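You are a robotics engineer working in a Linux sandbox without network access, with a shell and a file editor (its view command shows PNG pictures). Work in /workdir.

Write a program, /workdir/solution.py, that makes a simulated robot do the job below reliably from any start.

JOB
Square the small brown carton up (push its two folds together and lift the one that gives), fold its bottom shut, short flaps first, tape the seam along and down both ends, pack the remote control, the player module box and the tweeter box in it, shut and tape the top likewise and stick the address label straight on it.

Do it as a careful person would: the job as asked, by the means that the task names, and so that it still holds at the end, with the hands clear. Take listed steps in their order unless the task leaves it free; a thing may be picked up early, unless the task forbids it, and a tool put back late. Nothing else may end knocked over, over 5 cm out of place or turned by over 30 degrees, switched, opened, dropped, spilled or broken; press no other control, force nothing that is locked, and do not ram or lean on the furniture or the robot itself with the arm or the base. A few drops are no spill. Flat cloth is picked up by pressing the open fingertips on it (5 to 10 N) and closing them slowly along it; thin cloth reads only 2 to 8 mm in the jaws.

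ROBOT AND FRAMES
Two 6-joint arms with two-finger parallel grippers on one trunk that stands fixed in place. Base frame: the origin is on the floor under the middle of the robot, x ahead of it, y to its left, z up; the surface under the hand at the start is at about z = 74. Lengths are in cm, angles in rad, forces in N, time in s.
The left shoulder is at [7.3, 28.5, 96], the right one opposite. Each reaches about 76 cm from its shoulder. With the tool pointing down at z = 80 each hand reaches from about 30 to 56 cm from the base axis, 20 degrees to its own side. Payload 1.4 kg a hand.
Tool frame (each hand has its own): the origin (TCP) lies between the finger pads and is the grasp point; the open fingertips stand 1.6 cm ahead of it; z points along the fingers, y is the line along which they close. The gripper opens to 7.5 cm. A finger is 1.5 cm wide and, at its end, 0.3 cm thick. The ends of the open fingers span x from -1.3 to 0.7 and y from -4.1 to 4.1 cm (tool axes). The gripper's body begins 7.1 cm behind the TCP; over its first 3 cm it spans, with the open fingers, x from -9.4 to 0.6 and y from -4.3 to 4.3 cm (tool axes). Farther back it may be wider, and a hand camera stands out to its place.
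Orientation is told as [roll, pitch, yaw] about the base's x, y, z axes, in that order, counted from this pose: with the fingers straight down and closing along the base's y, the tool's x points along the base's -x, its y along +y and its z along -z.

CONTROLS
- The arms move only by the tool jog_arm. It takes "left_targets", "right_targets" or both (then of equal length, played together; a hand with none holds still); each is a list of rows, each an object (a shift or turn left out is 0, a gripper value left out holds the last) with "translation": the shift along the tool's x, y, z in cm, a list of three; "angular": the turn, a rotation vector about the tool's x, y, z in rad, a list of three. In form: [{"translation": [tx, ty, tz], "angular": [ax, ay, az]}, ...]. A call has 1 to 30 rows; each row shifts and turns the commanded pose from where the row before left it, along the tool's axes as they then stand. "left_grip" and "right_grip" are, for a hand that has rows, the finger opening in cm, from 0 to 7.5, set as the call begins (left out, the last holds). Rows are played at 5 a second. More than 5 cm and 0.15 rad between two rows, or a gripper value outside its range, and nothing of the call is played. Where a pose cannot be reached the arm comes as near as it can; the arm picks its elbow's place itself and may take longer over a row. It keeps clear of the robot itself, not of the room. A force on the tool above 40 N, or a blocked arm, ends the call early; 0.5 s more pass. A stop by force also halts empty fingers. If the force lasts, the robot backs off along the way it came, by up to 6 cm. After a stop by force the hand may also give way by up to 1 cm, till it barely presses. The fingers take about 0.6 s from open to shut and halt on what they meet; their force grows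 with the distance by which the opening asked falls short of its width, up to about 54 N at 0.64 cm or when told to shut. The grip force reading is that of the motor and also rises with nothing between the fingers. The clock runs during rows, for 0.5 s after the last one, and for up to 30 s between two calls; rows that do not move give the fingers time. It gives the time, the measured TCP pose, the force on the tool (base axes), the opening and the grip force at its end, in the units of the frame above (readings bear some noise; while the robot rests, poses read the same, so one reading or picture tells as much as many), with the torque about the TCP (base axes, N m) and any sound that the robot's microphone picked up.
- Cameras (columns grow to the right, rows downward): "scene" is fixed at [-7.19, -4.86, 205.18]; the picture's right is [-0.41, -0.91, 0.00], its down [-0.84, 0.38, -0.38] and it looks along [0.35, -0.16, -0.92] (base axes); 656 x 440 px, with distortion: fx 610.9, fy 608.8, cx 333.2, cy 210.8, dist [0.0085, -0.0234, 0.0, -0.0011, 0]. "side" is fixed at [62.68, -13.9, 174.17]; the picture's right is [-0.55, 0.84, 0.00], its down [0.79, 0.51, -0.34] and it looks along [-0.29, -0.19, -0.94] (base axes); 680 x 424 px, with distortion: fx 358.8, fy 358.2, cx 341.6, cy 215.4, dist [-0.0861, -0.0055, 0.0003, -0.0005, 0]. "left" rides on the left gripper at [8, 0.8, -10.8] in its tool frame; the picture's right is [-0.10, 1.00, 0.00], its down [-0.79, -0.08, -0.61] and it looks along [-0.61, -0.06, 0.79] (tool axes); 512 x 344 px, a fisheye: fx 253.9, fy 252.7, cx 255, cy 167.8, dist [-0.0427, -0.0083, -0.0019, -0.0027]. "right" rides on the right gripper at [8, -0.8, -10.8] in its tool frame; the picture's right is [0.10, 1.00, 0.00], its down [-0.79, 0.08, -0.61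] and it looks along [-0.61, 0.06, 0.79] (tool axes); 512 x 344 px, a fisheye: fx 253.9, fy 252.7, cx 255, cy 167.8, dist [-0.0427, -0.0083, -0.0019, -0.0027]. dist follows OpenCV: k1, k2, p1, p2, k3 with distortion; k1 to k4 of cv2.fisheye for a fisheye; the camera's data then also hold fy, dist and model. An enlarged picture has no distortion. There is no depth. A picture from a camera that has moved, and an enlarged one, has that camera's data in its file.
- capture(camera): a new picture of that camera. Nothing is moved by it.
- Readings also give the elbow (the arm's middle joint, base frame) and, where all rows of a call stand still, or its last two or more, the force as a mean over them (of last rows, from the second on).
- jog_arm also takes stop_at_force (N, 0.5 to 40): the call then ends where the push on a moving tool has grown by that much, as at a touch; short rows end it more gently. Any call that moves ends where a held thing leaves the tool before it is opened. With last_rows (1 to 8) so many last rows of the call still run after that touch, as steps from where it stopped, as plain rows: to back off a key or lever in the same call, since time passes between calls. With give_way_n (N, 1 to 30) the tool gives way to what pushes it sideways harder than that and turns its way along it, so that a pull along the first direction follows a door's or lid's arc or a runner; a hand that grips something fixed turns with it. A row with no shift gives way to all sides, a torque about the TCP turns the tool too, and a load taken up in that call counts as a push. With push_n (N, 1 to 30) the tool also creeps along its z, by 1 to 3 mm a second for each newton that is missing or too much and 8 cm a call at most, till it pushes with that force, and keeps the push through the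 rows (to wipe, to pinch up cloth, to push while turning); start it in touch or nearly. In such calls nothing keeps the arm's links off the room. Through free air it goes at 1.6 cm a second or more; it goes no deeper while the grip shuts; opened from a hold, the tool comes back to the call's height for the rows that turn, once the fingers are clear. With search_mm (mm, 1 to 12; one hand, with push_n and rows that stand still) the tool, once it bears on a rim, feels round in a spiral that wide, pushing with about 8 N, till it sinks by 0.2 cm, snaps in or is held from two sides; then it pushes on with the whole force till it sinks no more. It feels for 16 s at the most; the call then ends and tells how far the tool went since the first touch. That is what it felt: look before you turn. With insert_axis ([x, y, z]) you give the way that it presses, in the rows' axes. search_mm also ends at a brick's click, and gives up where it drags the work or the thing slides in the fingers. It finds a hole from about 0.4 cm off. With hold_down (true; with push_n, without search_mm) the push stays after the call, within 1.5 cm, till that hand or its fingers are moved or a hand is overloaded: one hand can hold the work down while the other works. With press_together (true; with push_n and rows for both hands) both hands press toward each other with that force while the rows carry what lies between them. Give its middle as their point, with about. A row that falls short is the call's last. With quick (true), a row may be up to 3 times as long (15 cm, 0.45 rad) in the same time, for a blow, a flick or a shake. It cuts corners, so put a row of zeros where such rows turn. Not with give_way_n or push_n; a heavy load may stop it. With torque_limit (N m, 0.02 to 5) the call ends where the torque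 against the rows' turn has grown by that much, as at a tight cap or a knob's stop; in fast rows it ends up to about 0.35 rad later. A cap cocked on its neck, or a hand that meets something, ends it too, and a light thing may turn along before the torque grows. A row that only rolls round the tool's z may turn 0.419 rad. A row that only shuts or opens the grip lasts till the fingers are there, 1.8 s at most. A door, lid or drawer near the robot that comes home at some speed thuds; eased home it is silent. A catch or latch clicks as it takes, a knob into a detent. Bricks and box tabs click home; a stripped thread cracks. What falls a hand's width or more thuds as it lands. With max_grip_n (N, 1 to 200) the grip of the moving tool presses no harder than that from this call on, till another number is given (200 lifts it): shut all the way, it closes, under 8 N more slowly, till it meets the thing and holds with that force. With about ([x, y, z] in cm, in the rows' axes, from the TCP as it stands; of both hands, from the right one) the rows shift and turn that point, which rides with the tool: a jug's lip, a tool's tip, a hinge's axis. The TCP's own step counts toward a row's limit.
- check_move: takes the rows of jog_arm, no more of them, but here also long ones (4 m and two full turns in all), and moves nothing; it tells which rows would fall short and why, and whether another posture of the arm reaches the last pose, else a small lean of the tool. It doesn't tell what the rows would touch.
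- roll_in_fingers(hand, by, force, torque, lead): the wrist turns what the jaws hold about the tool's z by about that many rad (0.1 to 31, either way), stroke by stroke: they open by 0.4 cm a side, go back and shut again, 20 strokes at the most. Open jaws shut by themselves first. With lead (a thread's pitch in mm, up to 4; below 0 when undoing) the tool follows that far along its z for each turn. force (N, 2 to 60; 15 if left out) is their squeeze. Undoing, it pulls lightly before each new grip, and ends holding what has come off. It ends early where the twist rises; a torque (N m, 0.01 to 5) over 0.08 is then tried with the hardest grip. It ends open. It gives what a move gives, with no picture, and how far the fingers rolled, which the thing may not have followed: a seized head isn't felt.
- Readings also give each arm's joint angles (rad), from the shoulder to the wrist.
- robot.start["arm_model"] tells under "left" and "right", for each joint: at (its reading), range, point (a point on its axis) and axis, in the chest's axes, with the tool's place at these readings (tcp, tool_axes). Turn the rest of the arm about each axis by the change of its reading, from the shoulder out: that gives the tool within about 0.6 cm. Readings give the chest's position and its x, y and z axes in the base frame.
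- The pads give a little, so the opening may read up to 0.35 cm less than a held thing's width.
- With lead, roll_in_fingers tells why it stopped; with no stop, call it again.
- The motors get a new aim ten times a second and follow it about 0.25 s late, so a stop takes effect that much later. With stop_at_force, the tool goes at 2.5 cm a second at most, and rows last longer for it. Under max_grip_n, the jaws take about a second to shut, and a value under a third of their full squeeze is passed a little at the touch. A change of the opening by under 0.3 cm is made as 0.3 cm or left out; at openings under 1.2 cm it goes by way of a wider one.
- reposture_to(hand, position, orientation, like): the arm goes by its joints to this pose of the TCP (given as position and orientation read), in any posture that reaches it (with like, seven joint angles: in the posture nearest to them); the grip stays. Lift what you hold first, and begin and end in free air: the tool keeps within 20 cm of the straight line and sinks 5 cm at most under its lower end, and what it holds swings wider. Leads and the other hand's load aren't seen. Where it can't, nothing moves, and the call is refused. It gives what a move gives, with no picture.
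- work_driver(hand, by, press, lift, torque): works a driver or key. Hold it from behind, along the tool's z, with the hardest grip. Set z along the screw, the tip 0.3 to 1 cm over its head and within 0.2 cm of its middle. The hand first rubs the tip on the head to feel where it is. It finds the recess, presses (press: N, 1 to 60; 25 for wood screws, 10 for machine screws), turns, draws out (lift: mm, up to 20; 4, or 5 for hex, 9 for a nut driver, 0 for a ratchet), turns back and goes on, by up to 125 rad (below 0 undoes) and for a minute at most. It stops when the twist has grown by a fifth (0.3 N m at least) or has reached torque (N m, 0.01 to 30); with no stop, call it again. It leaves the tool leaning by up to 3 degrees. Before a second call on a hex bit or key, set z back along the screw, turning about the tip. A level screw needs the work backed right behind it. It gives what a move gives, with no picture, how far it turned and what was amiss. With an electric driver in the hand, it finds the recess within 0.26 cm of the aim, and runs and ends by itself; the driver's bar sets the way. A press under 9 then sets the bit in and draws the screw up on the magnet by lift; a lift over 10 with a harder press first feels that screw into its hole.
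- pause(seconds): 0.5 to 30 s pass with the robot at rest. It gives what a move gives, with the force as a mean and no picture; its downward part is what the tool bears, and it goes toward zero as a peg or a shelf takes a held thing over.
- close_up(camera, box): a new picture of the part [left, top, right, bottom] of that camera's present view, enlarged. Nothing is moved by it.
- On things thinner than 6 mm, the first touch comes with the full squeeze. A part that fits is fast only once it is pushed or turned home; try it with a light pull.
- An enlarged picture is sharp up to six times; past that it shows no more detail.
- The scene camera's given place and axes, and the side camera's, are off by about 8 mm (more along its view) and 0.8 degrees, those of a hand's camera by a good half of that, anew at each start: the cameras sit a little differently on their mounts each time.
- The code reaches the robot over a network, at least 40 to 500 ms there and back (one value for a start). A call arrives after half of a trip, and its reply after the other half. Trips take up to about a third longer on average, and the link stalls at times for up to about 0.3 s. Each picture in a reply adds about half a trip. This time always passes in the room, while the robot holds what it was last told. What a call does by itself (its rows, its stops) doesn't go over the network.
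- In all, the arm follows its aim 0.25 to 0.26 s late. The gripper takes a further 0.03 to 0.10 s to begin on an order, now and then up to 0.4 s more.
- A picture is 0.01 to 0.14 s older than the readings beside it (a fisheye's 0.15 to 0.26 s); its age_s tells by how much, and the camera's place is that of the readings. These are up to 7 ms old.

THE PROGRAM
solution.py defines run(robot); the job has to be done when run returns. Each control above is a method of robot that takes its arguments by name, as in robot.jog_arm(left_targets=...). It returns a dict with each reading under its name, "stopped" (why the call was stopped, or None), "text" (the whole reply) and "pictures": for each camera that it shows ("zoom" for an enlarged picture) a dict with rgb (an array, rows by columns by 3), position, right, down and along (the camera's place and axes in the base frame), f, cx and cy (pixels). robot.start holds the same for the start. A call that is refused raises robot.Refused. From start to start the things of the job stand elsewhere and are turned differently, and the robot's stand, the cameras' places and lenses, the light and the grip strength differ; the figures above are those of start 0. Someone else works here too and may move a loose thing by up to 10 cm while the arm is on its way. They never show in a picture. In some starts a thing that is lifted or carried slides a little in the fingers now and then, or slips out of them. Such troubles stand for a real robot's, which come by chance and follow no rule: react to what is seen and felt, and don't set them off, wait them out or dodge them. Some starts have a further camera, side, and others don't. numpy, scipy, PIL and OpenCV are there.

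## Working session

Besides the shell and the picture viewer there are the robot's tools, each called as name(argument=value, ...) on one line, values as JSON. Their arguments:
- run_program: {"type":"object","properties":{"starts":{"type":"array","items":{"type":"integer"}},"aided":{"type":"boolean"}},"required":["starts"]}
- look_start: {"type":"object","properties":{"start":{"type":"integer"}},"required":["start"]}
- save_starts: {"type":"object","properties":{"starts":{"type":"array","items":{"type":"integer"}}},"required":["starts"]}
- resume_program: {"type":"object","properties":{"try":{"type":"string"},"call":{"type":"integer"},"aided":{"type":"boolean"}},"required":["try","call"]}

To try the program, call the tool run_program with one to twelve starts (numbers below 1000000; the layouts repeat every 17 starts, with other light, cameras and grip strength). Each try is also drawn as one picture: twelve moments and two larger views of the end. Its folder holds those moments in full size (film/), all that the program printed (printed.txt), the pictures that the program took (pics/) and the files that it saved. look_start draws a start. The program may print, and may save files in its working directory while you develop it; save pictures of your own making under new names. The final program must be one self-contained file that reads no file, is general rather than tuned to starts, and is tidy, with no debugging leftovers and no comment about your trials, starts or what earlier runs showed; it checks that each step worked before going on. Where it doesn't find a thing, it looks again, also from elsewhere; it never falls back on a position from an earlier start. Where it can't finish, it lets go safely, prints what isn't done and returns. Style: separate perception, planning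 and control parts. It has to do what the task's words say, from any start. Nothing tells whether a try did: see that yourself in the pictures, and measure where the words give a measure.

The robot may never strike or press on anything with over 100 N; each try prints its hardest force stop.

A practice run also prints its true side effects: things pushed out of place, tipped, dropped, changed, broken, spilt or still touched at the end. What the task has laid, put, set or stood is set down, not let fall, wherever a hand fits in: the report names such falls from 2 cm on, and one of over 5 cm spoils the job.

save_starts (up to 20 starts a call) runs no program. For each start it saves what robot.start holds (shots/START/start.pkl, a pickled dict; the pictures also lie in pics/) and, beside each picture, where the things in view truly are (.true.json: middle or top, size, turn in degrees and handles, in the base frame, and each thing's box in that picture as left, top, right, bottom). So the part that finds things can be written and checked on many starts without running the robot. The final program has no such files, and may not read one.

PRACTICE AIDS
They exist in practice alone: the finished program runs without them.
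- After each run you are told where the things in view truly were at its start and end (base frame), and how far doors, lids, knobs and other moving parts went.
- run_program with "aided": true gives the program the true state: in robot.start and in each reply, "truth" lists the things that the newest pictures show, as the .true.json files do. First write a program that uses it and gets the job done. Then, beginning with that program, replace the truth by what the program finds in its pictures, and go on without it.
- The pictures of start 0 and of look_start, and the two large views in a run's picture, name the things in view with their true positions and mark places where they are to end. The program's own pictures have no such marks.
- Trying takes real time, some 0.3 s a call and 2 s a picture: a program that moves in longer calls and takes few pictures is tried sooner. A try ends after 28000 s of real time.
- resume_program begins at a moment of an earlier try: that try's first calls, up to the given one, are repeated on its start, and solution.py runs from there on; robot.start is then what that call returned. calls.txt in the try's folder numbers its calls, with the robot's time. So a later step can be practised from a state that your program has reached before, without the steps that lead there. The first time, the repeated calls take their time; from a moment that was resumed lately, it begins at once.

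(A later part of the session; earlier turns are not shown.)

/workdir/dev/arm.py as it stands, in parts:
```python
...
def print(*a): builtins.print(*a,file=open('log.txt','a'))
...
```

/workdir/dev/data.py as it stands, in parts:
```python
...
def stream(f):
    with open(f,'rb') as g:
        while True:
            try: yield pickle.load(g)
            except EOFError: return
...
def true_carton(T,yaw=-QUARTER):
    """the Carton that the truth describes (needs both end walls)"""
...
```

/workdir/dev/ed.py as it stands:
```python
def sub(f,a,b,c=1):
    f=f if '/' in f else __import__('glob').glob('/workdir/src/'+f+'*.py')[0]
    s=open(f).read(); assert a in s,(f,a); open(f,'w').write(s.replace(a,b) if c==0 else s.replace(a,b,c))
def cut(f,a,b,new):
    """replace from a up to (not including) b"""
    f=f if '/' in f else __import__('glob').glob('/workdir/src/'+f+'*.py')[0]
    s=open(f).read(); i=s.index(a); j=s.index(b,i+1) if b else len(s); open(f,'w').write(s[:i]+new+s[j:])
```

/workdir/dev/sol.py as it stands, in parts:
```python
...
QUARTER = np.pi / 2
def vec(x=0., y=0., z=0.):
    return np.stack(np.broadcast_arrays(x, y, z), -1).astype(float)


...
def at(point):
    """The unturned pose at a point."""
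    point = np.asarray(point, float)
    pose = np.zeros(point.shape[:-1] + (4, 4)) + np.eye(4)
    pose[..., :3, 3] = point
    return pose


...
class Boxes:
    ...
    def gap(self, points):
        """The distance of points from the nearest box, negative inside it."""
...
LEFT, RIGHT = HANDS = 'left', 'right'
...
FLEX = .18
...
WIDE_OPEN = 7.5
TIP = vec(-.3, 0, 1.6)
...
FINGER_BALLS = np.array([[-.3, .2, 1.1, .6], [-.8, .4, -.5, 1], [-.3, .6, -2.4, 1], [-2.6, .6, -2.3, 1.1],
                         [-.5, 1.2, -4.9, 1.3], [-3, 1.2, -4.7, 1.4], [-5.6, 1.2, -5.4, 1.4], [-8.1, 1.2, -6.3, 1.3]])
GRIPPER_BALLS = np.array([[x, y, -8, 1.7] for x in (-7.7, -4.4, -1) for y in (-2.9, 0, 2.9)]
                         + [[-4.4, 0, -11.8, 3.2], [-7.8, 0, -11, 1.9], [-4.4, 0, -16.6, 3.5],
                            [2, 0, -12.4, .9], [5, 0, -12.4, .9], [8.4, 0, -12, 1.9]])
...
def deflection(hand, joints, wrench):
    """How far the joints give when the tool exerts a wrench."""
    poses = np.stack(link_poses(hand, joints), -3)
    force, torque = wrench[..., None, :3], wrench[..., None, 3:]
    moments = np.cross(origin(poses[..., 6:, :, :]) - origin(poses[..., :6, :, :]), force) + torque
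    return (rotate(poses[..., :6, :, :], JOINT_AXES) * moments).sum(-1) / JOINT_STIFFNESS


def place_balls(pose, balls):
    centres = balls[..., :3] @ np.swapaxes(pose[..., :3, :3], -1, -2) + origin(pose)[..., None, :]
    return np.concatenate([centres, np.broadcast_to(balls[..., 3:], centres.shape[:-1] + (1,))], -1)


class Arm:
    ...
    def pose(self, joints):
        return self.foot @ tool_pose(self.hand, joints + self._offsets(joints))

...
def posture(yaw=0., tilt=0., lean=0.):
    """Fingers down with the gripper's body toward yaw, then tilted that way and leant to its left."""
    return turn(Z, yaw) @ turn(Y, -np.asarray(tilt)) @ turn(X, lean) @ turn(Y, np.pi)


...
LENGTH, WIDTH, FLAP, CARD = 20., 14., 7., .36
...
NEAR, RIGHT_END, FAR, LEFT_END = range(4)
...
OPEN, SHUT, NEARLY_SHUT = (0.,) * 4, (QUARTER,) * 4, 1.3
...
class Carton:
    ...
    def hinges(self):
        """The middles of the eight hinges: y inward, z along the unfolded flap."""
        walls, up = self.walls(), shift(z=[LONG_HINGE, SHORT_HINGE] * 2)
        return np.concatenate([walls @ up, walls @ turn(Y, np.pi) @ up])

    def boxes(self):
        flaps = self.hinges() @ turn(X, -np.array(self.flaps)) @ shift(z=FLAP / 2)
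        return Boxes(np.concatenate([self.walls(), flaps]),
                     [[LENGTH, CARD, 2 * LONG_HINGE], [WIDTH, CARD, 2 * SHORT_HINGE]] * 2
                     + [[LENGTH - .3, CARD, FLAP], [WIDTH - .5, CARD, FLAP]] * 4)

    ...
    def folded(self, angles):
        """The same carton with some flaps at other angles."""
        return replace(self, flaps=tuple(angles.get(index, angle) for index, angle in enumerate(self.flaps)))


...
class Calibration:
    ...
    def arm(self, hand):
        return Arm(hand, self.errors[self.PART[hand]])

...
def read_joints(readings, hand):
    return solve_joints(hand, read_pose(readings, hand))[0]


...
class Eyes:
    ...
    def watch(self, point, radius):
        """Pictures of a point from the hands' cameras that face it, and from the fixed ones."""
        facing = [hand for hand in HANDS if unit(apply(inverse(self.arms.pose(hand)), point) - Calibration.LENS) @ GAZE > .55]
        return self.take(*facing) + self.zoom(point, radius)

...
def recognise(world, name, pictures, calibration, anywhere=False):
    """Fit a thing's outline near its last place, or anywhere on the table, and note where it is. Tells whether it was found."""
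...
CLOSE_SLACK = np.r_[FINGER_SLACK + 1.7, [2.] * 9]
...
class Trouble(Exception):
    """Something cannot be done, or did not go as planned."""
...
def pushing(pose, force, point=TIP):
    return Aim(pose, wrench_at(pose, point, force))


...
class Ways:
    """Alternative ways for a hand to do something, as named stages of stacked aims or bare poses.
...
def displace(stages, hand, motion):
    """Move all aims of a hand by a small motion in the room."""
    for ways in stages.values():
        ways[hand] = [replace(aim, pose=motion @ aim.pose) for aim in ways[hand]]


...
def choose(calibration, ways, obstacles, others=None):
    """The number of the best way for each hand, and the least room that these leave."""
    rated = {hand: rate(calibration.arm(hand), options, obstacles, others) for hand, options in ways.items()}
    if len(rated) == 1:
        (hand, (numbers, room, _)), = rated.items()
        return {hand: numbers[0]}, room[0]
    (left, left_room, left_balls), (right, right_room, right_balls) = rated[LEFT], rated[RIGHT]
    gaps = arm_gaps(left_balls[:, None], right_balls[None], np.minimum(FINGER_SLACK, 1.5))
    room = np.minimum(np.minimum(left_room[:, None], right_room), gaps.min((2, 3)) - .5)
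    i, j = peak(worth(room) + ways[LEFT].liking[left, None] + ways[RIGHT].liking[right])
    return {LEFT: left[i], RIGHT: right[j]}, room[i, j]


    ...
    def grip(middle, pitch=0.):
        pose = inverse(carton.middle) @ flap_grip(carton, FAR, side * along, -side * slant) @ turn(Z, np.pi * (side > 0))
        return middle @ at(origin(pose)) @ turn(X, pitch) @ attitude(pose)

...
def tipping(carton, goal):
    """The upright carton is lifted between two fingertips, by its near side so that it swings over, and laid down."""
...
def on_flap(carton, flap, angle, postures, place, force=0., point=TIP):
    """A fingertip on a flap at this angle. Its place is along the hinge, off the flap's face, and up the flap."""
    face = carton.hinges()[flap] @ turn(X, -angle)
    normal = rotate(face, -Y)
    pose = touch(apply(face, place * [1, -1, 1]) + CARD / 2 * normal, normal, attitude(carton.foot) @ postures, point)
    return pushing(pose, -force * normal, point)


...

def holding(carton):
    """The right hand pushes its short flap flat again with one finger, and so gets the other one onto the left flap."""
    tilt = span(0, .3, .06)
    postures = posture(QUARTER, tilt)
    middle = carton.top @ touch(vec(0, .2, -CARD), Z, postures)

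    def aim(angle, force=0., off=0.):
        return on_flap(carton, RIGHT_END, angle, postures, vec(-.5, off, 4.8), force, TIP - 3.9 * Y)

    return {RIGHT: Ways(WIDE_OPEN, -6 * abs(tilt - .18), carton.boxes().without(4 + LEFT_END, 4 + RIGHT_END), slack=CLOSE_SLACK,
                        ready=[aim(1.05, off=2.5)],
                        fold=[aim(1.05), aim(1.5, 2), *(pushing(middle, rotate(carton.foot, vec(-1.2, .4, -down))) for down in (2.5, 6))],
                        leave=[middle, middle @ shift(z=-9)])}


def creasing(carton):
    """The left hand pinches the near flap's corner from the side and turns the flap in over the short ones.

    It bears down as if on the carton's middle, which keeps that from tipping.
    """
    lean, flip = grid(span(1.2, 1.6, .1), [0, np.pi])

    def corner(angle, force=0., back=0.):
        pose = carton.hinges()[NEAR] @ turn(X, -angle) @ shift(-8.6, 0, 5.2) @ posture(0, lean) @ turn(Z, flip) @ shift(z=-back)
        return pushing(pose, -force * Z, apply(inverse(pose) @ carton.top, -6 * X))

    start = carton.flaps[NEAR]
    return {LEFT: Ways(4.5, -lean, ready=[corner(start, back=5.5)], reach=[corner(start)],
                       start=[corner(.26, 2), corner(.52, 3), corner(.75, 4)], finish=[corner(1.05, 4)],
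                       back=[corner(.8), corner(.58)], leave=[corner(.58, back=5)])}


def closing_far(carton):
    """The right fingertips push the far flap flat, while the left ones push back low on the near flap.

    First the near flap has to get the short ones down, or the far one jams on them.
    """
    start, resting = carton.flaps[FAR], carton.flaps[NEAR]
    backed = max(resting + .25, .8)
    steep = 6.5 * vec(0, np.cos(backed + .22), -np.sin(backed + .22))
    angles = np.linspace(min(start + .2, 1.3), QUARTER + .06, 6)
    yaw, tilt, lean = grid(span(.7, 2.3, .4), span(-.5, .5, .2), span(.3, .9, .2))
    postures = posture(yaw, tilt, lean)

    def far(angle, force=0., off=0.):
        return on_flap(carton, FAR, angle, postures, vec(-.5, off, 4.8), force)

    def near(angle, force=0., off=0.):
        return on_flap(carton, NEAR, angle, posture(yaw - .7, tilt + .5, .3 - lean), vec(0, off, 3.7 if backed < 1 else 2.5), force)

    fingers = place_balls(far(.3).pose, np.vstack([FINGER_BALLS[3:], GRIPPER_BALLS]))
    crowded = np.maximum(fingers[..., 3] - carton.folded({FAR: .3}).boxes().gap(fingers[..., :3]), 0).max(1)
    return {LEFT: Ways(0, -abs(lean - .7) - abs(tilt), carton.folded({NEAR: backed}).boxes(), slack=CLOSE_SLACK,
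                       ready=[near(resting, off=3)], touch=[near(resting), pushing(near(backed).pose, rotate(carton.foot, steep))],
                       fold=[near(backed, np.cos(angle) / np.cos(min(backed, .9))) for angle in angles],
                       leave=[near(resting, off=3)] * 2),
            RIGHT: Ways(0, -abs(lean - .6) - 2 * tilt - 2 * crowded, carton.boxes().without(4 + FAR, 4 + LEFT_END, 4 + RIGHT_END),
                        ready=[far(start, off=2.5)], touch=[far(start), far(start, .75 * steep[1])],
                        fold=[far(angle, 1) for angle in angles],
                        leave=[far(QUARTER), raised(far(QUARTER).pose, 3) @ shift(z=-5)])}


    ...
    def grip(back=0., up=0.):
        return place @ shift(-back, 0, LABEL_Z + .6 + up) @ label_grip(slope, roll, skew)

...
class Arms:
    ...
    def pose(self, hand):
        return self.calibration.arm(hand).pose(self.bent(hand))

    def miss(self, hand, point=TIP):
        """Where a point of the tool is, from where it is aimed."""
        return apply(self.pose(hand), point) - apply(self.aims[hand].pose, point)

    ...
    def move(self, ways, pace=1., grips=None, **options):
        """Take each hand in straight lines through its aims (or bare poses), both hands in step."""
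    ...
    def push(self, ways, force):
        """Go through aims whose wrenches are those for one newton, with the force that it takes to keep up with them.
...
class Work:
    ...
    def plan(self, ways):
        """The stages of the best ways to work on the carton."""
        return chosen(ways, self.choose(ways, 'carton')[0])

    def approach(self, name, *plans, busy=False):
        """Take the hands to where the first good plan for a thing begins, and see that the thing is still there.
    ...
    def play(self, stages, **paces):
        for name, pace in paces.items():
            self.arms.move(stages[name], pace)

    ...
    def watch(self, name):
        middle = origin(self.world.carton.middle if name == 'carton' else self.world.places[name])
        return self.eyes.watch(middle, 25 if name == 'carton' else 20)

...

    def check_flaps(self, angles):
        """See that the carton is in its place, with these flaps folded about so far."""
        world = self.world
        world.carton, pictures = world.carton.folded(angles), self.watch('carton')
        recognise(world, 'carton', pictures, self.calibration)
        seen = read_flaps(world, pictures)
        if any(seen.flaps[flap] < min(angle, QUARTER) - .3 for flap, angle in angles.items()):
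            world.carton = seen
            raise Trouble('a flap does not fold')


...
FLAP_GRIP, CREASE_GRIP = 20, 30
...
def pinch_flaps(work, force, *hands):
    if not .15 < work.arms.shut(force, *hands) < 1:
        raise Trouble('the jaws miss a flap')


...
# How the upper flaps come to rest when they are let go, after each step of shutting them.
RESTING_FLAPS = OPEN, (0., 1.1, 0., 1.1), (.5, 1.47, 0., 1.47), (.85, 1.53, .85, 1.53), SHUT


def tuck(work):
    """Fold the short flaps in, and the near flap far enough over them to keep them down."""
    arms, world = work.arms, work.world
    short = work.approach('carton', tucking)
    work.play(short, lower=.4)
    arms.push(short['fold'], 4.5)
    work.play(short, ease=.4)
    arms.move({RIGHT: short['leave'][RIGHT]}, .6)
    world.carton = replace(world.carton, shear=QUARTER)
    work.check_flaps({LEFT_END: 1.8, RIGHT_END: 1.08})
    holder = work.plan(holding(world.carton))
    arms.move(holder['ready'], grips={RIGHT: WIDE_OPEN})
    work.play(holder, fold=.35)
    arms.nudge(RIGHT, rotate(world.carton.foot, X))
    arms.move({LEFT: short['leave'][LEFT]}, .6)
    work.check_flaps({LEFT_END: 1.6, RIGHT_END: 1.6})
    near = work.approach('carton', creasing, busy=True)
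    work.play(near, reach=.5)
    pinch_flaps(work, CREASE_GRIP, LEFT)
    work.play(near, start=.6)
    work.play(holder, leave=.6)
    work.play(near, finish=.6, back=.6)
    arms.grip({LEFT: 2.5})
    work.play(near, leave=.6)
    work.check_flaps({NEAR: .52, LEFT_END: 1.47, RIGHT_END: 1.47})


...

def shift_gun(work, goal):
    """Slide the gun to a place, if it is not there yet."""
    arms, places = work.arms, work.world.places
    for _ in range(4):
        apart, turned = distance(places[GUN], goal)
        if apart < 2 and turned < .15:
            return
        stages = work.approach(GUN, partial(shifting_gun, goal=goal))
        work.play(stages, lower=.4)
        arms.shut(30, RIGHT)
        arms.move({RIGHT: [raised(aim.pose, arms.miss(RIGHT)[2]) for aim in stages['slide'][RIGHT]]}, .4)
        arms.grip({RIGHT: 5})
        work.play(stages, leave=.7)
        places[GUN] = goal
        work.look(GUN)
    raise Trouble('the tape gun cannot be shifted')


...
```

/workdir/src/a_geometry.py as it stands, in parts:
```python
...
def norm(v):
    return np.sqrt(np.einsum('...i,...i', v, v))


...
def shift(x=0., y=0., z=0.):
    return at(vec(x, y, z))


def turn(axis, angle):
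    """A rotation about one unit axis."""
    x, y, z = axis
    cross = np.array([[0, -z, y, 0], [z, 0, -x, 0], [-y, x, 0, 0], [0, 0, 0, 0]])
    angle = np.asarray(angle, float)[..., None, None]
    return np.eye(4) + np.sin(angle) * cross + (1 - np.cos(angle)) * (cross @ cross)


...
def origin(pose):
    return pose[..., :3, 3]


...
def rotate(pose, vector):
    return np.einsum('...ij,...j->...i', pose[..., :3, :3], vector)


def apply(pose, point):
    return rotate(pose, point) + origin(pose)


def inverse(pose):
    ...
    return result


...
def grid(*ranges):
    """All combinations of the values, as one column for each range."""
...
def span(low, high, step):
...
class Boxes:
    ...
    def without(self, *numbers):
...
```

```bash
cd /workdir; for s in 13 14 7 3 2 9; do echo "--- $s"; awk '/== seal1/{f=1} /== about1/{f=0} f' runs/069_start$s/log.txt | cut -c1-130 | head -32; done
```

```text
--- 13
131 == seal1 t=167 cpu=23
191 flaps [0 92 -0 92] true [0 88 -1 68]
208 flaps [4 84 -0 67] true [5 65 -1 68]
208 TROUBLE a flap does not fold seal:2819 tuck:2727 check_flaps:2411
216 flaps [5 84 -0 67] true [5 65 -1 68]
317 flaps [90 90 90 90] true [37 88 41 127]
329 TEXT stop 6 (right hand): the held thing left the tool
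329 TROUBLE a move was stopped pick_up:2477
337 flaps [27 87 41 84] true [25 87 40 85]
338 TEXT stop 20 (left hand): the held thing left the tool
338 TROUBLE a move was stopped go_to:2271 travel:2328 follow:2110 _play:2170 _jog:2184 _give_up:2200
346 judge 0.17 0.67 [0.2 0.1 -0.4]
452 done r.rrr.r.rs [42 -16 11.9] y-92 r90
--- 14
189 == seal1 t=235 cpu=29
198 fit leriscsi 0.40 [-0.2 -0 0.2] sh83
207 judge 0.45 0.45 [-0.2 0.1 0]
249 flaps [0 91 2 92] true [-0 88 -1 68]
266 fit leriscsi 0.36 [-0.1 -0 0.5] sh89 [38 84 0 84]
266 flaps [30 84 2 67] true [6 63 -1 68]
271 fit leriscsi 0.38 [-0 0 0.7] sh89 [23 84 0 84]
271 fit * leriscsi 0.38 [-0 0 0.6] sh89 [24 84 0 84]
273 fit scsi 0.34 [-2.7 0.4 0.2] sh87 [35 84 2 84]
273 fit * scsi 0.34 [-2.7 0.4 0.2] sh87 [35 84 2 84]
278 fit leriscsi 0.42 [-0.3 -0.2 0.1] sh89 [20 84 1 84]
295 fit leriscsi 0.21 [-0.3 0.1 -0.3] sh89 [16 84 90 83]
295 fit * leriscsi 0.21 [-0.3 0.1 -0.3] sh89 [16 84 90 83]
301 TEXT the left forearm leant on something, up to 4 N
305 fit leriscsi 0.11 [-10.1 4.5 19.3] sh89 [90 90 90 90]
305 flaps [90 90 90 90] true [7 70 -1 68]
306 TEXT the left forearm leant on something, up to 4 N
311 TEXT the left forearm leant on something, up to 5 N
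316 TEXT the left forearm leant on something, up to 4 N
317 TEXT the left forearm leant on something, up to 5 N
319 TEXT the left forearm leant on something, up to 5 N
320 TEXT the left forearm leant on something, up to 5 N
323 fit lescsi 0.11 [-8.4 2.9 29.5] sh89 [90 90 90 90]
323 fit * lescsi 0.42 [-0.4 -0 1] sh88 [90 90 90 90]
324 TEXT the left forearm leant on something, up to 5 N
329 TEXT the left forearm leant on something, up to 4 N
330 TEXT the left forearm leant on something, up to 5 N
331 TEXT the left forearm leant on something, up to 5 N
334 fit lescsi 0.09 [-5.1 -13.4 -1.4] sh88 [90 90 90 90]
334 fit * lescsi 0.42 [-0.1 -0.3 0.8] sh89 [90 90 90 90]
334 displace [10.6 7.5 0] 15.53
336 TEXT the left forearm leant on something, up to 5 N
--- 7
273 == seal1 t=310 cpu=59
277 judge 0.55 [0.6 -0.4 -0.6]
332 flaps [-1 92 0 92] true [-0 92 -1 66]
349 flaps [5 61 -1 67] true [4 61 -1 66]
349 TROUBLE a flap does not fold seal:2819 tuck:2727 check_flaps:2411
457 held tape [0 0] -0.00 [0.9 -0.1 -0.9]
469 held tape [-0 -1.1] -9.00 [-0.6 -0.1 -0.1]
484 done r.r.rr.r.rs [38.9 -19 11.9] y-89 r90 Rw87
--- 3
151 == seal1 t=266 cpu=29
228 flaps [10 67 -0 84] true [10 67 -0 84]
228 TROUBLE a flap does not fold seal:2819 tuck:2727 check_flaps:2411
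319 TROUBLE the hands have no room at the carton seal:2820 shut:2739 approach:2245
384 TEXT heard: thud / stop 10 (right hand): the held thing left the tool
384 TROUBLE a move was stopped go_to:2271 travel:2328 follow:2110 _play:2170 _jog:2184 _give_up:2200
395 see tape * None
397 see tape * None
402 see tape * None
407 see tape * None
412 see tape * [-47.2 -38 -128.1]
412 TROUBLE there is no place with enough room seal:2816 ready_gun:2772 gun_stand:1964 best_place:1842
422 see tape [-47.1 -38.3 -123]
422 TROUBLE there is no place with enough room seal:2816 ready_gun:2772 gun_stand:1964 best_place:1842
432 see tape [-46.8 -39.1 -115.4]
432 TROUBLE there is no place with enough room seal:2816 ready_gun:2772 gun_stand:1964 best_place:1842
432 FAIL RuntimeError dev patience persist:2955
432 == fail t=690 cpu=89
--- 2
136 == seal1 t=156 cpu=27
262 flaps [90 90 4 90] true [90 90 3 90]
262 TROUBLE a flap does not fold seal:2820 shut:2746 check_flaps:2411
334 TEXT stop 17 (right hand): the held thing left the tool
334 TROUBLE a move was stopped go_to:2271 travel:2328 follow:2110 _play:2170 _jog:2184 _give_up:2200
345 see tape * None
347 see tape * None
352 see tape * None
357 see tape * None
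362 see tape * None
367 see tape * None
367 TROUBLE the tape gun is nowhere to be seen seal:2816 ready_gun:2770 look:2373 seek:2383
377 see tape * None
379 see tape * None
384 see tape * None
389 see tape * None
394 see tape * None
399 see tape * None
399 TROUBLE the tape gun is nowhere to be seen seal:2816 ready_gun:2770 look:2373 seek:2383
409 see tape * None
411 see tape * None
416 see tape * None
421 see tape * None
426 see tape * None
431 see tape * None
431 TROUBLE the tape gun is nowhere to be seen seal:2816 ready_gun:2770 look:2373 seek:2383
437 flaps [54 88 53 73] true [53 89 53 89]
440 see tape * None
442 see tape * None
447 see tape * None
452 see tape * None
457 see tape * None
--- 9
118 == seal1 t=161 cpu=28
219 fit leriscsi 0.06 [12.9 6 23.4] sh87 [22 86 90 87]
233 flaps [21 90 44 90] true [21 88 47 109]
233 TROUBLE a flap does not fold seal:2820 shut:2746 check_flaps:2411
234 TEXT stop 8 (left hand): the held thing left the tool
311 held tape [0.1 -0.1] 0.00 [-0.6 -0.1 -0.9]
323 held tape [0.1 0] 0.00 [-0.4 -0.3 -0.9]
338 done rr.r.r.s [43.1 -15.9 11.9] y-92 r90
```

```bash
cd /workdir; cat dev/tube.py; python3 dev/tube.py 069_start9 198 232 | cut -c1-170; python3 dev/tube.py 069_start2 215 250 | cut -c1-170
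```

```text
"""tube.py run a b: true tube pose (full) and hands after each move"""
import sys; sys.path.insert(0,'/workdir/dev')
from data import *
np.set_printoptions(precision=1,suppress=True,linewidth=200)
run,a,b=sys.argv[1],int(sys.argv[2]),int(sys.argv[3])
fits=[f for f in stream(f'/workdir/runs/{run}/fits.pkl')]; f=([f for f in fits if f[0]<=a] or fits[:1])[-1]; cal=f[6]
T=dict(stream(f'/workdir/runs/{run}/truth.pkl')); v=lambda x,p=1:'['+' '.join(f'{y:.{p}f}' for y in x)+']'
def tube(T):
    c=lambda k:np.array(T['C '+k]['centre'])
    u=unit(c('right wall')-c('left wall')); w=-unit(np.array(T['C right wall']['axis'])); n=unit(np.cross(u,w)); P=at((c('right wall')+c('left wall'))/2); P[:3,:3]=np.column_stack([np.cross(w,n),w,n]); return P
for n,step,cmd,aims,r,loads,hs in stream(f'/workdir/runs/{run}/hist.pkl'):
    if n>b: break
    if n<a: continue
    t=T.get(n,{}); s='?'
    if 'C right wall' in t and 'C left wall' in t:
        P=tube(t); s=f"{v(origin(P)-74*Z)} y{np.degrees(heading(P)):.0f} r{np.degrees(np.arctan2(-P[2,1],P[2,2])):.0f} p{np.degrees(np.arcsin(P[2,0])):.0f} s{t['C right wall']['now']:.0f} "+' '.join(f"{k[2:4]}{k.split()[2][0]}{x['now']:.0f}" for k,x in sorted(t.items()) if 'flap' in k and 'now' in x and abs(x['now'])>2.5 and abs(x['now']-90)>2)
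    print(n,getattr(aims[hs[-1]],'name','')[:5],s,*[h[0]+v(apply(cal.arm(h).pose(read_joints(r,h)),TIP)-74*Z)+f"w{r[h+'_grip_width']:.1f}" for h in hs])
201 touch [42.3 -15.4 11.9] y-90 r90 p0 s87 frb26 leb88 rib78 l[36.4 -15.1 19.5]w0.0 r[50.8 -16.1 21.4]w0.0
202  [42.2 -15.5 11.9] y-92 r90 p0 s88 bab4 frb26 leb87 rib78 l[36.4 -15.1 19.6]w0.0 r[50.4 -16.3 21.4]w0.0
203  [42.2 -15.6 11.9] y-92 r90 p0 s88 bab6 frb26 leb87 rib79 l[36.5 -15.1 19.5]w0.0 r[50.2 -16.3 21.3]w0.0
204  [42.2 -15.6 11.9] y-92 r90 p0 s88 bab8 frb26 leb86 rib79 l[36.5 -15.1 19.4]w0.0 r[49.9 -16.3 21.3]w0.0
205  [42.3 -15.6 11.9] y-92 r90 p0 s88 bab10 frb26 leb86 rib80 l[36.6 -15.1 19.4]w0.0 r[49.6 -16.3 21.3]w0.0
206  [42.2 -15.5 11.9] y-93 r90 p0 s89 bab14 frb26 leb85 rib81 l[36.6 -15.1 19.4]w0.0 r[49.2 -16.3 21.1]w0.0
207  [42.3 -15.6 11.9] y-93 r90 p0 s89 bab17 frb26 leb84 rib82 l[36.7 -15.1 19.3]w0.0 r[48.7 -16.3 20.9]w0.0
208  [42.2 -15.6 11.9] y-93 r90 p0 s89 bab18 frb28 leb85 rib82 l[36.8 -15.1 19.3]w0.0 r[48.6 -16.3 20.9]w0.0
209  [42.2 -15.6 11.9] y-93 r90 p0 s89 bab20 frb30 leb85 rib83 l[36.9 -15.1 19.2]w0.0 r[48.4 -16.3 20.9]w0.0
210  [42.5 -15.6 11.9] y-94 r90 p0 s90 bab66 bat3 frb45 leb88 l[37.6 -15.1 18.8]w0.0 r[44.6 -16.5 18.9]w0.0
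211  [42.5 -15.6 11.9] y-94 r90 p0 s89 bat3 frb44 l[37.5 -15.2 19.0]w0.0 r[43.4 -17.0 16.7]w0.0
212  [42.5 -15.6 11.9] y-94 r90 p0 s89 bat4 frb39 l[37.2 -15.2 19.3]w0.0 r[43.5 -16.9 16.7]w0.0
213  [42.9 -15.6 11.9] y-94 r90 p0 s89 bat6 frb27 l[36.8 -15.3 19.7]w0.0 r[43.9 -16.9 16.6]w0.0
214 leave [42.4 -15.2 12.0] y-96 r91 p0 s89 frb21 l[35.7 -14.9 20.0]w0.0
215  [27.8 -21.9 11.9] y-113 r90 p0 s88 bab47 frb16 leb85 rib88 l[37.6 -11.5 25.5]w4.0
220  [27.8 -21.9 11.9] y-113 r90 p0 s88 bab47 frb16 leb85 rib88 l[23.9 -16.1 25.6]w4.0
224 lower [27.8 -21.9 11.9] y-113 r90 p0 s88 bab47 frb16 leb85 rib88 l[25.6 -16.3 21.8]w4.0
225  [31.1 -23.4 11.9] y-121 r90 p0 s88 bab47 frb20 leb85 rib88 l[29.7 -16.7 20.1]w4.0
226  [31.4 -23.6 11.9] y-121 r90 p0 s88 bab47 frb20 leb85 rib88 l[29.5 -17.0 18.4]w4.0
227  [31.8 -24.3 11.9] y-119 r90 p0 s89 bab47 frb20 leb85 rib88 l[29.3 -17.8 17.6]w4.0
228 press [31.8 -24.3 11.9] y-119 r90 p0 s89 bab47 frb21 leb109 rib88 l[29.1 -16.7 15.4]w4.0
229 leave [31.8 -24.3 11.9] y-119 r90 p0 s89 bab47 frb21 leb109 rib88 r[44.4 -19.9 23.7]w0.0
219 touch [40.0 -13.7 11.9] y-91 r90 p0 s88 frb26 leb88 rib78 l[34.0 -13.1 19.2]w0.0 r[48.2 -14.4 21.3]w0.0
220  [40.0 -13.7 11.9] y-93 r90 p0 s88 bab4 frb26 leb88 rib78 l[34.1 -13.1 19.2]w0.0 r[47.9 -14.6 21.3]w0.0
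221  [40.0 -13.7 11.9] y-93 r90 p0 s88 bab4 frb26 leb88 rib79 l[34.2 -13.0 19.2]w0.0 r[47.8 -14.6 21.3]w0.0
222  [40.0 -13.7 11.9] y-93 r90 p0 s88 bab5 frb26 leb87 rib79 l[34.2 -13.0 19.1]w0.0 r[47.6 -14.6 21.2]w0.0
223  [40.0 -13.7 11.9] y-93 r90 p0 s88 bab7 frb26 leb87 rib79 l[34.2 -13.0 19.0]w0.0 r[47.4 -14.6 21.2]w0.0
224  [39.9 -13.7 11.9] y-93 r90 p0 s88 bab9 frb26 leb86 rib80 l[34.2 -13.0 19.0]w0.0 r[47.2 -14.6 21.2]w0.0
225  [39.9 -13.7 11.9] y-94 r90 p0 s88 bab10 frb27 leb86 rib80 l[34.2 -12.9 18.9]w0.0 r[46.8 -14.6 21.1]w0.0
226  [39.9 -13.7 11.9] y-94 r90 p0 s88 bab11 frb28 leb86 rib81 l[34.3 -12.9 18.9]w0.0 r[46.8 -14.6 21.1]w0.0
227  [39.8 -13.7 11.9] y-94 r90 p0 s89 bab12 frb29 leb86 rib81 l[34.3 -12.9 18.9]w0.0 r[46.7 -14.6 21.1]w0.0
228  [39.5 -13.7 11.9] y-94 r90 p0 s89 bab13 frb30 leb86 rib82 l[34.0 -13.0 19.0]w0.0 r[46.5 -14.9 20.3]w0.0
229  [39.5 -13.7 11.9] y-94 r90 p0 s89 bab13 bat-3 frb32 leb86 rib82 l[34.1 -13.0 18.9]w0.0 r[46.4 -14.9 20.3]w0.0
230  [39.5 -13.7 11.9] y-94 r90 p0 s89 bab14 bat-3 frb33 frt3 leb86 rib82 l[34.1 -13.0 18.9]w0.0 r[46.3 -14.9 20.2]w0.0
231  [39.4 -13.7 11.9] y-94 r90 p0 s89 bab15 bat-3 frb35 frt3 leb87 rib83 l[34.1 -13.0 18.9]w0.0 r[46.2 -14.9 20.2]w0.0
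232  [38.0 -13.7 11.9] y-97 r90 p0 s88 bab10 bat-3 frb54 frt6 rib86 l[33.5 -12.8 18.5]w0.0 r[45.4 -16.1 17.9]w0.0
233  [38.0 -13.7 11.9] y-97 r90 p0 s88 bab10 bat-3 frb54 frt6 rib86 l[33.5 -12.8 18.5]w0.0 r[45.3 -16.1 17.9]w0.0
234  [38.0 -13.7 11.9] y-97 r90 p0 s88 bab10 bat-3 frb54 frt6 rib86 l[33.5 -12.8 18.5]w0.0 r[45.3 -16.1 17.9]w0.0
235  [37.9 -13.7 11.9] y-97 r90 p0 s88 bab10 bat-3 frb54 frt6 rib86 l[33.5 -12.8 18.5]w0.0 r[45.3 -16.2 17.9]w0.0
236  [37.7 -13.7 11.9] y-97 r90 p0 s88 bab12 bat-4 frb52 frt8 rib85 l[33.4 -13.1 18.9]w0.0 r[45.3 -16.4 16.8]w0.0
237  [36.0 -13.8 11.9] y-104 r90 p0 s88 bab8 frb48 frt3 rib85 l[32.9 -14.0 20.7]w0.0 r[43.8 -17.4 13.3]w0.0
238 leave [35.4 -13.6 11.9] y-106 r90 p0 s88 bab5 frb32 leb87 rib82 l[30.6 -13.6 21.7]w0.0
239  [35.5 -12.8 11.9] y-113 r90 p0 s88 bab3 frb26 leb86 rib80 l[34.9 -9.8 25.3]w4.0
244  [35.4 -12.8 11.9] y-113 r90 p0 s88 bab3 frb26 leb86 rib80 l[32.7 -7.0 25.5]w4.0
249 lower [35.4 -12.8 11.9] y-113 r90 p0 s88 bab3 frb26 leb86 rib80 l[33.8 -7.5 21.6]w4.0
250  [35.9 -13.0 11.9] y-114 r90 p0 s88 bab5 bat4 frb28 leb87 rib80 l[35.2 -7.8 21.2]w4.0
```

```bash
cd /workdir; cat > tmp/far.py <<'E'
import sys,glob; sys.path.insert(0,'/workdir/dev')
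from data import *
import harness
for d in sorted(glob.glob(f'/workdir/runs/{sys.argv[1]}_start*')):
    H=list(stream(d+'/hist.pkl')); T=dict(stream(d+'/truth.pkl'))
    def st(n):
        try: c=true_carton(T[n]); return '/'.join('%.0f'%x for x in np.degrees([*c.flaps[:4],c.shear]))
        except Exception: return '?'
    for i,(n,step,cmd,aims,r,loads,hs) in enumerate(H):
        nm=getattr(aims[LEFT],'name','')
        if nm=='finish' and hs==[LEFT]: print(d[-7:],step,n,'finish',st(n),end=' ')
        if nm=='touch' and len(hs)==2 and not loads:
            j=i+1; F=[]
            while len(H[j][6])==2: F.append(norm(H[j][3][RIGHT].wrench[:3])); j+=1
            print('| touch',st(n),np.round(F).astype(int),st(H[j-1][0]))
E
python3 tmp/far.py 069 2>&1 | cut -c1-220
```

```text
_start0 seal1 221 finish 59/86/-1/89/87 | touch 26/78/3/88/88 [ 5  6  8  9 10 12 12 12 12 12 12 12 10  9] 28/90/90/90/89
start13 seal1 201 finish 18/94/-1/71/93 start13 seal1 265 finish 60/86/-1/89/88 | touch 28/80/5/88/88 [ 5  6  6  7  7  8  9 10 11 10  8  7  9 11 12] 31/89/76/88/88
| touch 47/87/49/87/90 [5 4 3 3 3 3] 32/90/90/90/90
start14 seal1 259 finish 18/91/-2/72/93 | touch 7/63/-1/68/90 [5 3 1 1 1 1 3 5 7] 5/78/-1/68/89
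_start2 seal1 206 finish ? | touch 26/78/2/88/88 [ 5  6  7  8 10 11 12 12 12 12 12 12 12 12 12 12 12 12] 48/85/8/88/88
| touch 66/87/5/89/88 [ 5  5  6  6  7  7  8  9 10  9  8] 56/90/90/90/87
_start3 seal1 221 finish ? _start3 seal1 285 finish ? | touch 27/79/2/88/87 [ 5  6  7  9 10 12 12 12 12 10  8  7  9 11 12] 82/89/56/90/87
| touch 60/88/34/89/87 [5 5 4 4 4 4] 54/90/90/90/88
_start5 seal1 257 finish 60/87/-1/88/89 | touch 30/82/10/86/88 [5 5 6 6 7 7 7 8] 34/90/90/90/89
| touch 65/88/58/88/89 [5 4 3 3 2 3] 55/90/90/90/89
| touch 72/88/57/89/89 [5 4 3 3 3 3] 59/90/90/90/89
| touch 72/88/58/89/89 [5 4 3 3 3 2] 58/90/90/90/89
| touch 74/88/60/89/89 [5 4 3 3 3 3] 60/90/90/90/89
| touch 68/88/57/88/90 [5 4 4 3 3 4] 60/90/90/90/90
| touch 68/88/56/88/90 [5 4 3 3 3 3] 61/90/90/90/90
| touch 67/88/58/88/90 [5 4 3 3 2 3] 59/90/90/90/90
| touch 62/88/59/88/90 [5 4 3 3 3 3] 54/90/90/90/90
| touch 62/88/59/88/90 [5 4 3 3 3 3] 54/90/90/90/90
| touch 63/88/58/88/90 [5 4 3 3 3 3] 54/90/90/90/90
| touch 59/88/58/88/90 [5 4 3 3 3 3] 53/90/90/90/90
_start7 seal1 342 finish 16/93/-1/69/93 _start7 seal1 395 finish 60/86/-1/89/88 | touch 28/79/3/88/88 [ 5  6  8  9 11 12 12 12 10  8  6  6  8] 81/89/65/89/87
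_start7 seal3 867 finish 59/89/-2/86/92 | touch 28/88/3/79/92 [ 5  6  8 10 11 12 12 12 12 12 12 12 11 10  9] ?
| touch 44/87/56/88/91 [5 4 3 3 3 3] 33/89/87/90/91
_start9 seal1 188 finish 59/86/-1/89/87 | touch 26/78/2/88/87 [ 5  6  8  9 11 12 12 12 12 11  9  8] 27/90/90/90/89
| touch 45/88/59/87/89 [5 4 3 2 2 3] 29/90/90/90/90
_start9 seal3 738 finish 60/88/-2/88/90 | touch 29/84/5/84/90 [5 6 6 6 6 6 7 7] 34/90/90/90/90
```

```bash
cd /workdir; cat > tmp/ms.py <<'E'
import sys,glob; sys.path.insert(0,'/workdir/dev')
from data import *
import harness
for d in sorted(glob.glob(f'/workdir/runs/{sys.argv[1]}_start*')):
    H=list(stream(d+'/hist.pkl')); T=dict(stream(d+'/truth.pkl')); fits=[(f[0],f[6]) for f in stream(d+'/fits.pkl')]
    def st(n):
        try: c=true_carton(T[n]); return '/'.join('%.0f'%x for x in np.degrees([c.flaps[0],c.flaps[2]]))
        except Exception: return '?'
    out=[]
    for i,(n,step,cmd,aims,r,loads,hs) in enumerate(H):
        nm=getattr(aims[LEFT],'name','')
        if nm in sys.argv[2:] and hs==[LEFT] and step.startswith('seal'):
            cal=[c for k,c in fits if k<=n][-1]; q=read_joints(r,LEFT); P=cal.arm(LEFT).pose(q-FLEX*deflection(LEFT,q,aims[LEFT].wrench))
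            out.append(f"{nm[:2]}{n} {st(n)} {(apply(P,TIP)-apply(aims[LEFT].pose,TIP)).round(1)}".replace('  ',' '))
    print(d[-7:],*out[:8])
E
python3 tmp/ms.py 069 start finish; python3 tmp/ms.py 069 press
```

```text
_start0 st219 42/0 [ 0.3 -0.2 0.4] fi221 59/-1 [ 0.4 -0.2 0.4]
start13 st199 16/-1 [ 0.6 -0.7 2.1] fi201 18/-1 [ 1.9 -0.6 4.2] st263 41/-2 [ 0.1 -0.3 0.2] fi265 60/-1 [-0. -0.2 0.1]
start14 st257 17/-2 [ 0.6 -0.5 1.9] fi259 18/-2 [ 2.5 -0.3 4. ]
start15
_start2 st204 ? [0.2 0. 0.3] fi206 ? [ 0.3 -0.1 0.3]
_start3 st219 ? [ 0.1 -0.8 2. ] fi221 ? [ 1.4 -0.8 4.3] st283 ? [ 0.1 -0.2 0.2] fi285 ? [-0. -0.1 0.2]
_start5 st255 39/-3 [-0.4 -0.2 0.4] fi257 60/-1 [-0.4 -0.2 0.1]
_start7 st340 15/-1 [ 0.6 -0.7 2.1] fi342 16/-1 [ 1.7 -0.9 4.5] st393 42/-2 [-0. -0.3 0.2] fi395 60/-1 [ 0. -0.2 0.2] st865 43/-2 [ 0.2 -0.1 0.2] fi867 59/-2 [ 0.1 -0.1 0.2]
_start8
_start9 st186 42/0 [0.1 0. 0.4] fi188 59/-1 [0.2 0. 0.4] st736 43/-2 [-0.1 0.  0.1] fi738 60/-2 [-0.1 -0.  0.1]
_start0 pr264 90/90 [ 0.1 -0.2 1.1] pr370 90/90 [ 0.3 -0.4 1. ]
start13 pr312 29/72 [-2.9 1.6 -0.8] pr401 90/90 [-0.5 -0.5 1. ] pr507 90/90 [-0.1 -0.4 1.1]
start14 pr300 7/-1 [-3.3 5.4 -8.4]
start15
_start2 pr257 90/3 [0.1 0.3 0.8] pr314 90/90 [-0.2 0.1 1. ]
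_start3 pr364 90/90 [-0.5 -0.3 1.3]
_start5 pr294 90/90 [ 0. -0.4 0.8] pr377 90/90 [-0.1 0.2 0.7] pr450 90/90 [-0.2 0.1 0.7] pr523 90/90 [-0.2 -0.  0.8] pr601 90/90 [-0.4 -0.  0.7] pr674 90/90 [ 0.2 -0.  0.8] pr761 90/90 [ 0.2 -0.2 0.8] pr834 90/90 [-0. -0.2 0.8]
_start7 pr433 90/89 [-1.8 0.2 0.9] pr540 90/90 [-0.2 -0.4 1.2] pr916 33/81 [-4.2 -0.  0.8] pr971 90/90 [-0.4 -0.5 1.1] pr1077 90/90 [ 0.2 -0.8 1.1]
_start8
_start9 pr228 21/47 [ 0.5 0.9 -0.2] pr287 90/90 [ 0. -0.2 1.2] pr395 90/90 [ 0.3 -0.6 1.1] pr774 90/90 [-0.4 -0.4 1.2] pr879 ? [ 0.2 -0.8 1.2]
```

```bash
cd /workdir; cat dev/ed.py; cat > tmp/e.py <<'E'
import sys; sys.path.insert(0,'/workdir/dev')
from ed import *
cut('d2','def holding(carton):','def closing_far(carton):','''def holding(carton):
    """The right hand pushes its short flap flat again with one finger, and so gets the other one onto the left flap."""
    tilt = span(0, .3, .06)
    finger = TIP - (WIDE_OPEN / 2 + .15) * Y

    def aim(angle, force=0., off=0.):
        return on_flap(carton, RIGHT_END, angle, posture(QUARTER, tilt), vec(.3, off, 6.25), force, finger)

    held = pushing(aim(QUARTER).pose, -6 * Z)
    return {RIGHT: Ways(WIDE_OPEN, -6 * abs(tilt - .18), carton.boxes().without(4 + LEFT_END, 4 + RIGHT_END), slack=CLOSE_SLACK,
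                        ready=[aim(1.05, off=2)], fold=[aim(1.1), aim(1.3, 2), aim(1.5, 3), held],
                        leave=[held.pose, held.pose @ shift(z=-9)])}


CREASED, CREASING_PLACE, CREASING_ANGLES = 1.05, vec(7.5, 0, 5.2), span(.2, 1.45, .25)


def creasing(carton):
    """The left hand pinches the near flap's corner from the side and turns the flap in over the short ones.

    It bears down as if on the carton's middle, which keeps that from tipping. Then it mirrors the push on the far flap.
    """
    lean, flip = grid(span(1.2, 1.6, .1), [0, np.pi])

    def corner(angle, force=vec(), point=-6 * X, back=0.):
        flap = carton.hinges()[NEAR] @ turn(X, -max(angle, carton.flaps[NEAR]))
        pose = flap @ shift(-8.6, 0, 5.2) @ posture(0, lean) @ turn(Z, flip) @ shift(z=-back)
        return pushing(pose, rotate(carton.foot, force), apply(inverse(pose) @ carton.top, point))

    mirrored = shift(y=-WIDTH / 2) @ turn(X, -CREASING_ANGLES) @ at(CREASING_PLACE * [-1, 1, 1])
    return {LEFT: Ways(4.5, -lean, ready=[corner(-1, back=5.5)], reach=[corner(-1)],
                       start=[corner(.26, -2 * Z), corner(.52, -3 * Z), corner(.75, -4 * Z)], finish=[corner(CREASED, -4 * Z)],
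                       brace=[corner(CREASED, rotate(push, Y), origin(push)) for push in mirrored],
                       back=[corner(.8), corner(.58)], leave=[corner(.58, back=5)])}


def far_postures(carton, place):
    """Postures in which the right fingertips can push on this place of the far flap, as their angles, and the liking for them."""
    yaw, tilt, lean = grid(span(.7, 2.3, .4), span(-.5, .5, .2), span(.3, .9, .2))
    fingers = place_balls(on_flap(carton, FAR, .3, posture(yaw, tilt, lean), place).pose, np.vstack([FINGER_BALLS[3:], GRIPPER_BALLS]))
    crowded = np.maximum(fingers[..., 3] - carton.folded({FAR: .3}).boxes().gap(fingers[..., :3]), 0).max(1)
    return yaw, tilt, lean, -abs(lean - .6) - 2 * tilt - 2 * crowded


def creasing_far(carton):
    """The right fingertips fold the far flap in, straight across from where the left hand holds the near one."""
    *angles, liking = far_postures(carton, CREASING_PLACE)

    def far(angle, force=0., off=0.):
        return on_flap(carton, FAR, max(angle, carton.flaps[FAR]), posture(*angles), CREASING_PLACE + off * Y, force)

    return {RIGHT: Ways(0, liking, carton.boxes().without(4 + FAR, 4 + LEFT_END, 4 + RIGHT_END), ready=[far(-1, off=2.5)], touch=[far(-1)],
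                        fold=[far(angle, 1) for angle in CREASING_ANGLES], leave=[far(1), far(.75, off=2.5)])}


''')
cut('d2','''    yaw, tilt, lean = grid(span(.7, 2.3, .4), span(-.5, .5, .2), span(.3, .9, .2))
    postures = posture(yaw, tilt, lean)
''','''    def near(angle, force=0., off=0.):''','''    place = vec(-.5, 0, 4.8)
    yaw, tilt, lean, liking = far_postures(carton, place)

    def far(angle, force=0., off=0.):
        return on_flap(carton, FAR, angle, posture(yaw, tilt, lean), place + off * Y, force)

''')
sub('d2','''    fingers = place_balls(far(.3).pose, np.vstack([FINGER_BALLS[3:], GRIPPER_BALLS]))
    crowded = np.maximum(fingers[..., 3] - carton.folded({FAR: .3}).boxes().gap(fingers[..., :3]), 0).max(1)
    return {LEFT''','''    return {LEFT''')
sub('d2','RIGHT: Ways(0, -abs(lean - .6) - 2 * tilt - 2 * crowded, carton','RIGHT: Ways(0, liking, carton')
sub('d2','''push back low on the near flap.

    First the near flap has to get the short ones down, or the far one jams on them.
    """''','''push back low on the near flap."""''')
cut('g4','RESTING_FLAPS =','def shift_gun(work, goal):','''RESTING_FLAPS = OPEN, (0., 1.1, 0., 1.1), (.5, 1.47, 0., 1.47), (.55, 1.5, .8, 1.5), (.85, 1.53, .85, 1.53), SHUT


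def tuck(work):
    """Fold the short flaps in. The right hand stays on them; the stages of its plan are returned."""
    arms, world = work.arms, work.world
    short = work.approach('carton', tucking)
    work.play(short, lower=.4)
    arms.push(short['fold'], 4.5)
    work.play(short, ease=.4)
    arms.move({RIGHT: short['leave'][RIGHT]}, .6)
    world.carton = replace(world.carton, shear=QUARTER)
    work.check_flaps({LEFT_END: 1.8, RIGHT_END: 1.08})
    holder = work.plan(holding(world.carton))
    for _ in range(3):
        arms.move(holder['ready'], grips={RIGHT: WIDE_OPEN})
        work.play(holder, fold=.35)
        work.expect({RIGHT_END: QUARTER})
        aside = apply(inverse(world.carton.foot) @ arms.pose(RIGHT), TIP)[0]
        if abs(aside) < .5:
            break
        displace(holder, RIGHT, at(rotate(world.carton.foot, -aside * X)))
    arms.move({LEFT: short['leave'][LEFT]}, .6)
    world.carton = world.carton.folded({LEFT_END: QUARTER})
    return holder


def crease(work, holder=None):
    """Bend the long flaps so far that they stay over the short ones."""
    arms, world = work.arms, work.world
    near = work.approach('carton', creasing, busy=bool(holder))
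    work.play(near, reach=.5)
    pinch_flaps(work, CREASE_GRIP, LEFT)
    work.play(near, start=.6)
    if arms.miss(LEFT)[2] > 1.2:
        raise Trouble('the near flap jams on a short one')
    if holder:
        work.play(holder, leave=.6)
    work.play(near, finish=.6)
    world.carton = world.carton.folded({NEAR: CREASED})
    far = work.approach('carton', creasing_far, busy=True)
    work.play(far, touch=.4)
    arms.push(near['brace'] | far['fold'], 5)
    arms.move(near['back'] | far['leave'], .5)
    arms.grip({LEFT: 2.5})
    work.play(near, leave=.6)
    work.check_flaps(dict(enumerate(RESTING_FLAPS[3])))


def shut(work):
    """Fold the long flaps flat. The left hand stays on them; the stages of its plan are returned."""
    arms, world, far = work.arms, work.world, None
    if world.carton.flaps[FAR] < NEARLY_SHUT:
        far = work.approach('carton', closing_far)
        work.play(far, touch=.4)
        arms.push(far['fold'], 4)
        arms.move({LEFT: far['leave'][LEFT]})
        world.carton = world.carton.folded({FAR: QUARTER})
    lid = work.approach('carton', pressing, busy=bool(far))
    work.play(lid, lower=.5)
    if world.carton.flaps[NEAR] < NEARLY_SHUT:
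        arms.push(lid['fold'], 4.5)
    work.play(lid, press=.5)
    if norm(arms.miss(LEFT)[:2]) > 2.5 or not .1 < arms.miss(LEFT)[2] < 2:
        raise Trouble('the long flaps do not lie flat')
    if far:
        arms.move({RIGHT: far['leave'][RIGHT]}, .7)
    work.check_flaps(dict(enumerate(SHUT)))
    return lid


''')
sub('g4','''            tuck(work)
''','''            crease(work, tuck(work))
        elif world.carton.flaps[NEAR] < .7 and world.carton.flaps[FAR] < .4:
            crease(work)
''')
cut('f_','    def check_flaps(self, angles):','        seen = read_flaps','''    def expect(self, angles):
        """See where the carton is, now that these flaps are folded, and return the pictures that show it."""
        world = self.world
        world.carton, pictures = world.carton.folded(angles), self.watch('carton')
        if not recognise(world, 'carton', pictures, self.calibration):
            raise Trouble('the carton is not as expected')
        return pictures

    def check_flaps(self, angles):
        """See that the carton is in its place, with these flaps folded about so far."""
        world, pictures = self.world, self.expect(angles)
''')
E
python3 tmp/e.py; grep -h " fit " runs/069_*/log.txt | awk '{print $3=="*"?"":$4}' | sort | uniq -c | tr '\n' ' '; cat > tmp/sup.py <<'E'
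import sys,glob; sys.path.insert(0,'/workdir/dev')
from data import *
import harness
for d in sorted(glob.glob(f'/workdir/runs/{sys.argv[1]}_start*')):
    F=[(f[0],f[1],f[8],f[9],f[4]) for f in stream(d+'/fits.pkl')]
    s=np.array([f[2] for f in F]); print(d[-7:],len(F),np.percentile(s,[10,50,90]).round(2).tolist(),[(f[0],round(float(f[2]),2)) for f in F if f[2]<.45 and not f[4]][:14])
E
python3 tmp/sup.py 069
```

```text
def sub(f,a,b,c=1):
    f=f if '/' in f else __import__('glob').glob('/workdir/src/'+f+'*.py')[0]
    s=open(f).read(); assert a in s,(f,a); open(f,'w').write(s.replace(a,b) if c==0 else s.replace(a,b,c))
def cut(f,a,b,new):
    """replace from a up to (not including) b"""
    f=f if '/' in f else __import__('glob').glob('/workdir/src/'+f+'*.py')[0]
    s=open(f).read(); i=s.index(a); j=s.index(b,i+1) if b else len(s); open(f,'w').write(s[:i]+new+s[j:])
      6        1 0.06       1 0.09       2 0.11       1 0.21       1 0.34       1 0.36       1 0.38       1 0.40       1 0.41       1 0.42       1 0.46       1 0.47       1 0.48       1 0.50       1 0.59       2 0.61       3 0.62       3 0.63       2 0.64       1 0.65       1 0.66       1 0.70 _start0 49 [0.52, 0.61, 0.68] []
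start13 67 [0.55, 0.67, 0.72] [(346, 0.17)]
start14 34 [0.21, 0.45, 0.71] [(198, 0.4), (207, 0.45), (254, 0.44), (266, 0.36), (271, 0.38), (273, 0.34), (278, 0.42), (295, 0.21), (305, 0.11), (323, 0.11), (327, 0.43), (334, 0.09)]
start15 13 [0.61, 0.65, 0.7] []
_start2 34 [0.53, 0.68, 0.73] []
_start3 36 [0.52, 0.6, 0.68] []
_start5 92 [0.48, 0.62, 0.7] [(206, 0.45), (215, 0.39)]
_start7 109 [0.52, 0.61, 0.68] [(921, 0.41)]
_start8 7 [0.64, 0.67, 0.69] []
_start9 93 [0.59, 0.67, 0.73] [(219, 0.06), (223, 0.44)]
```

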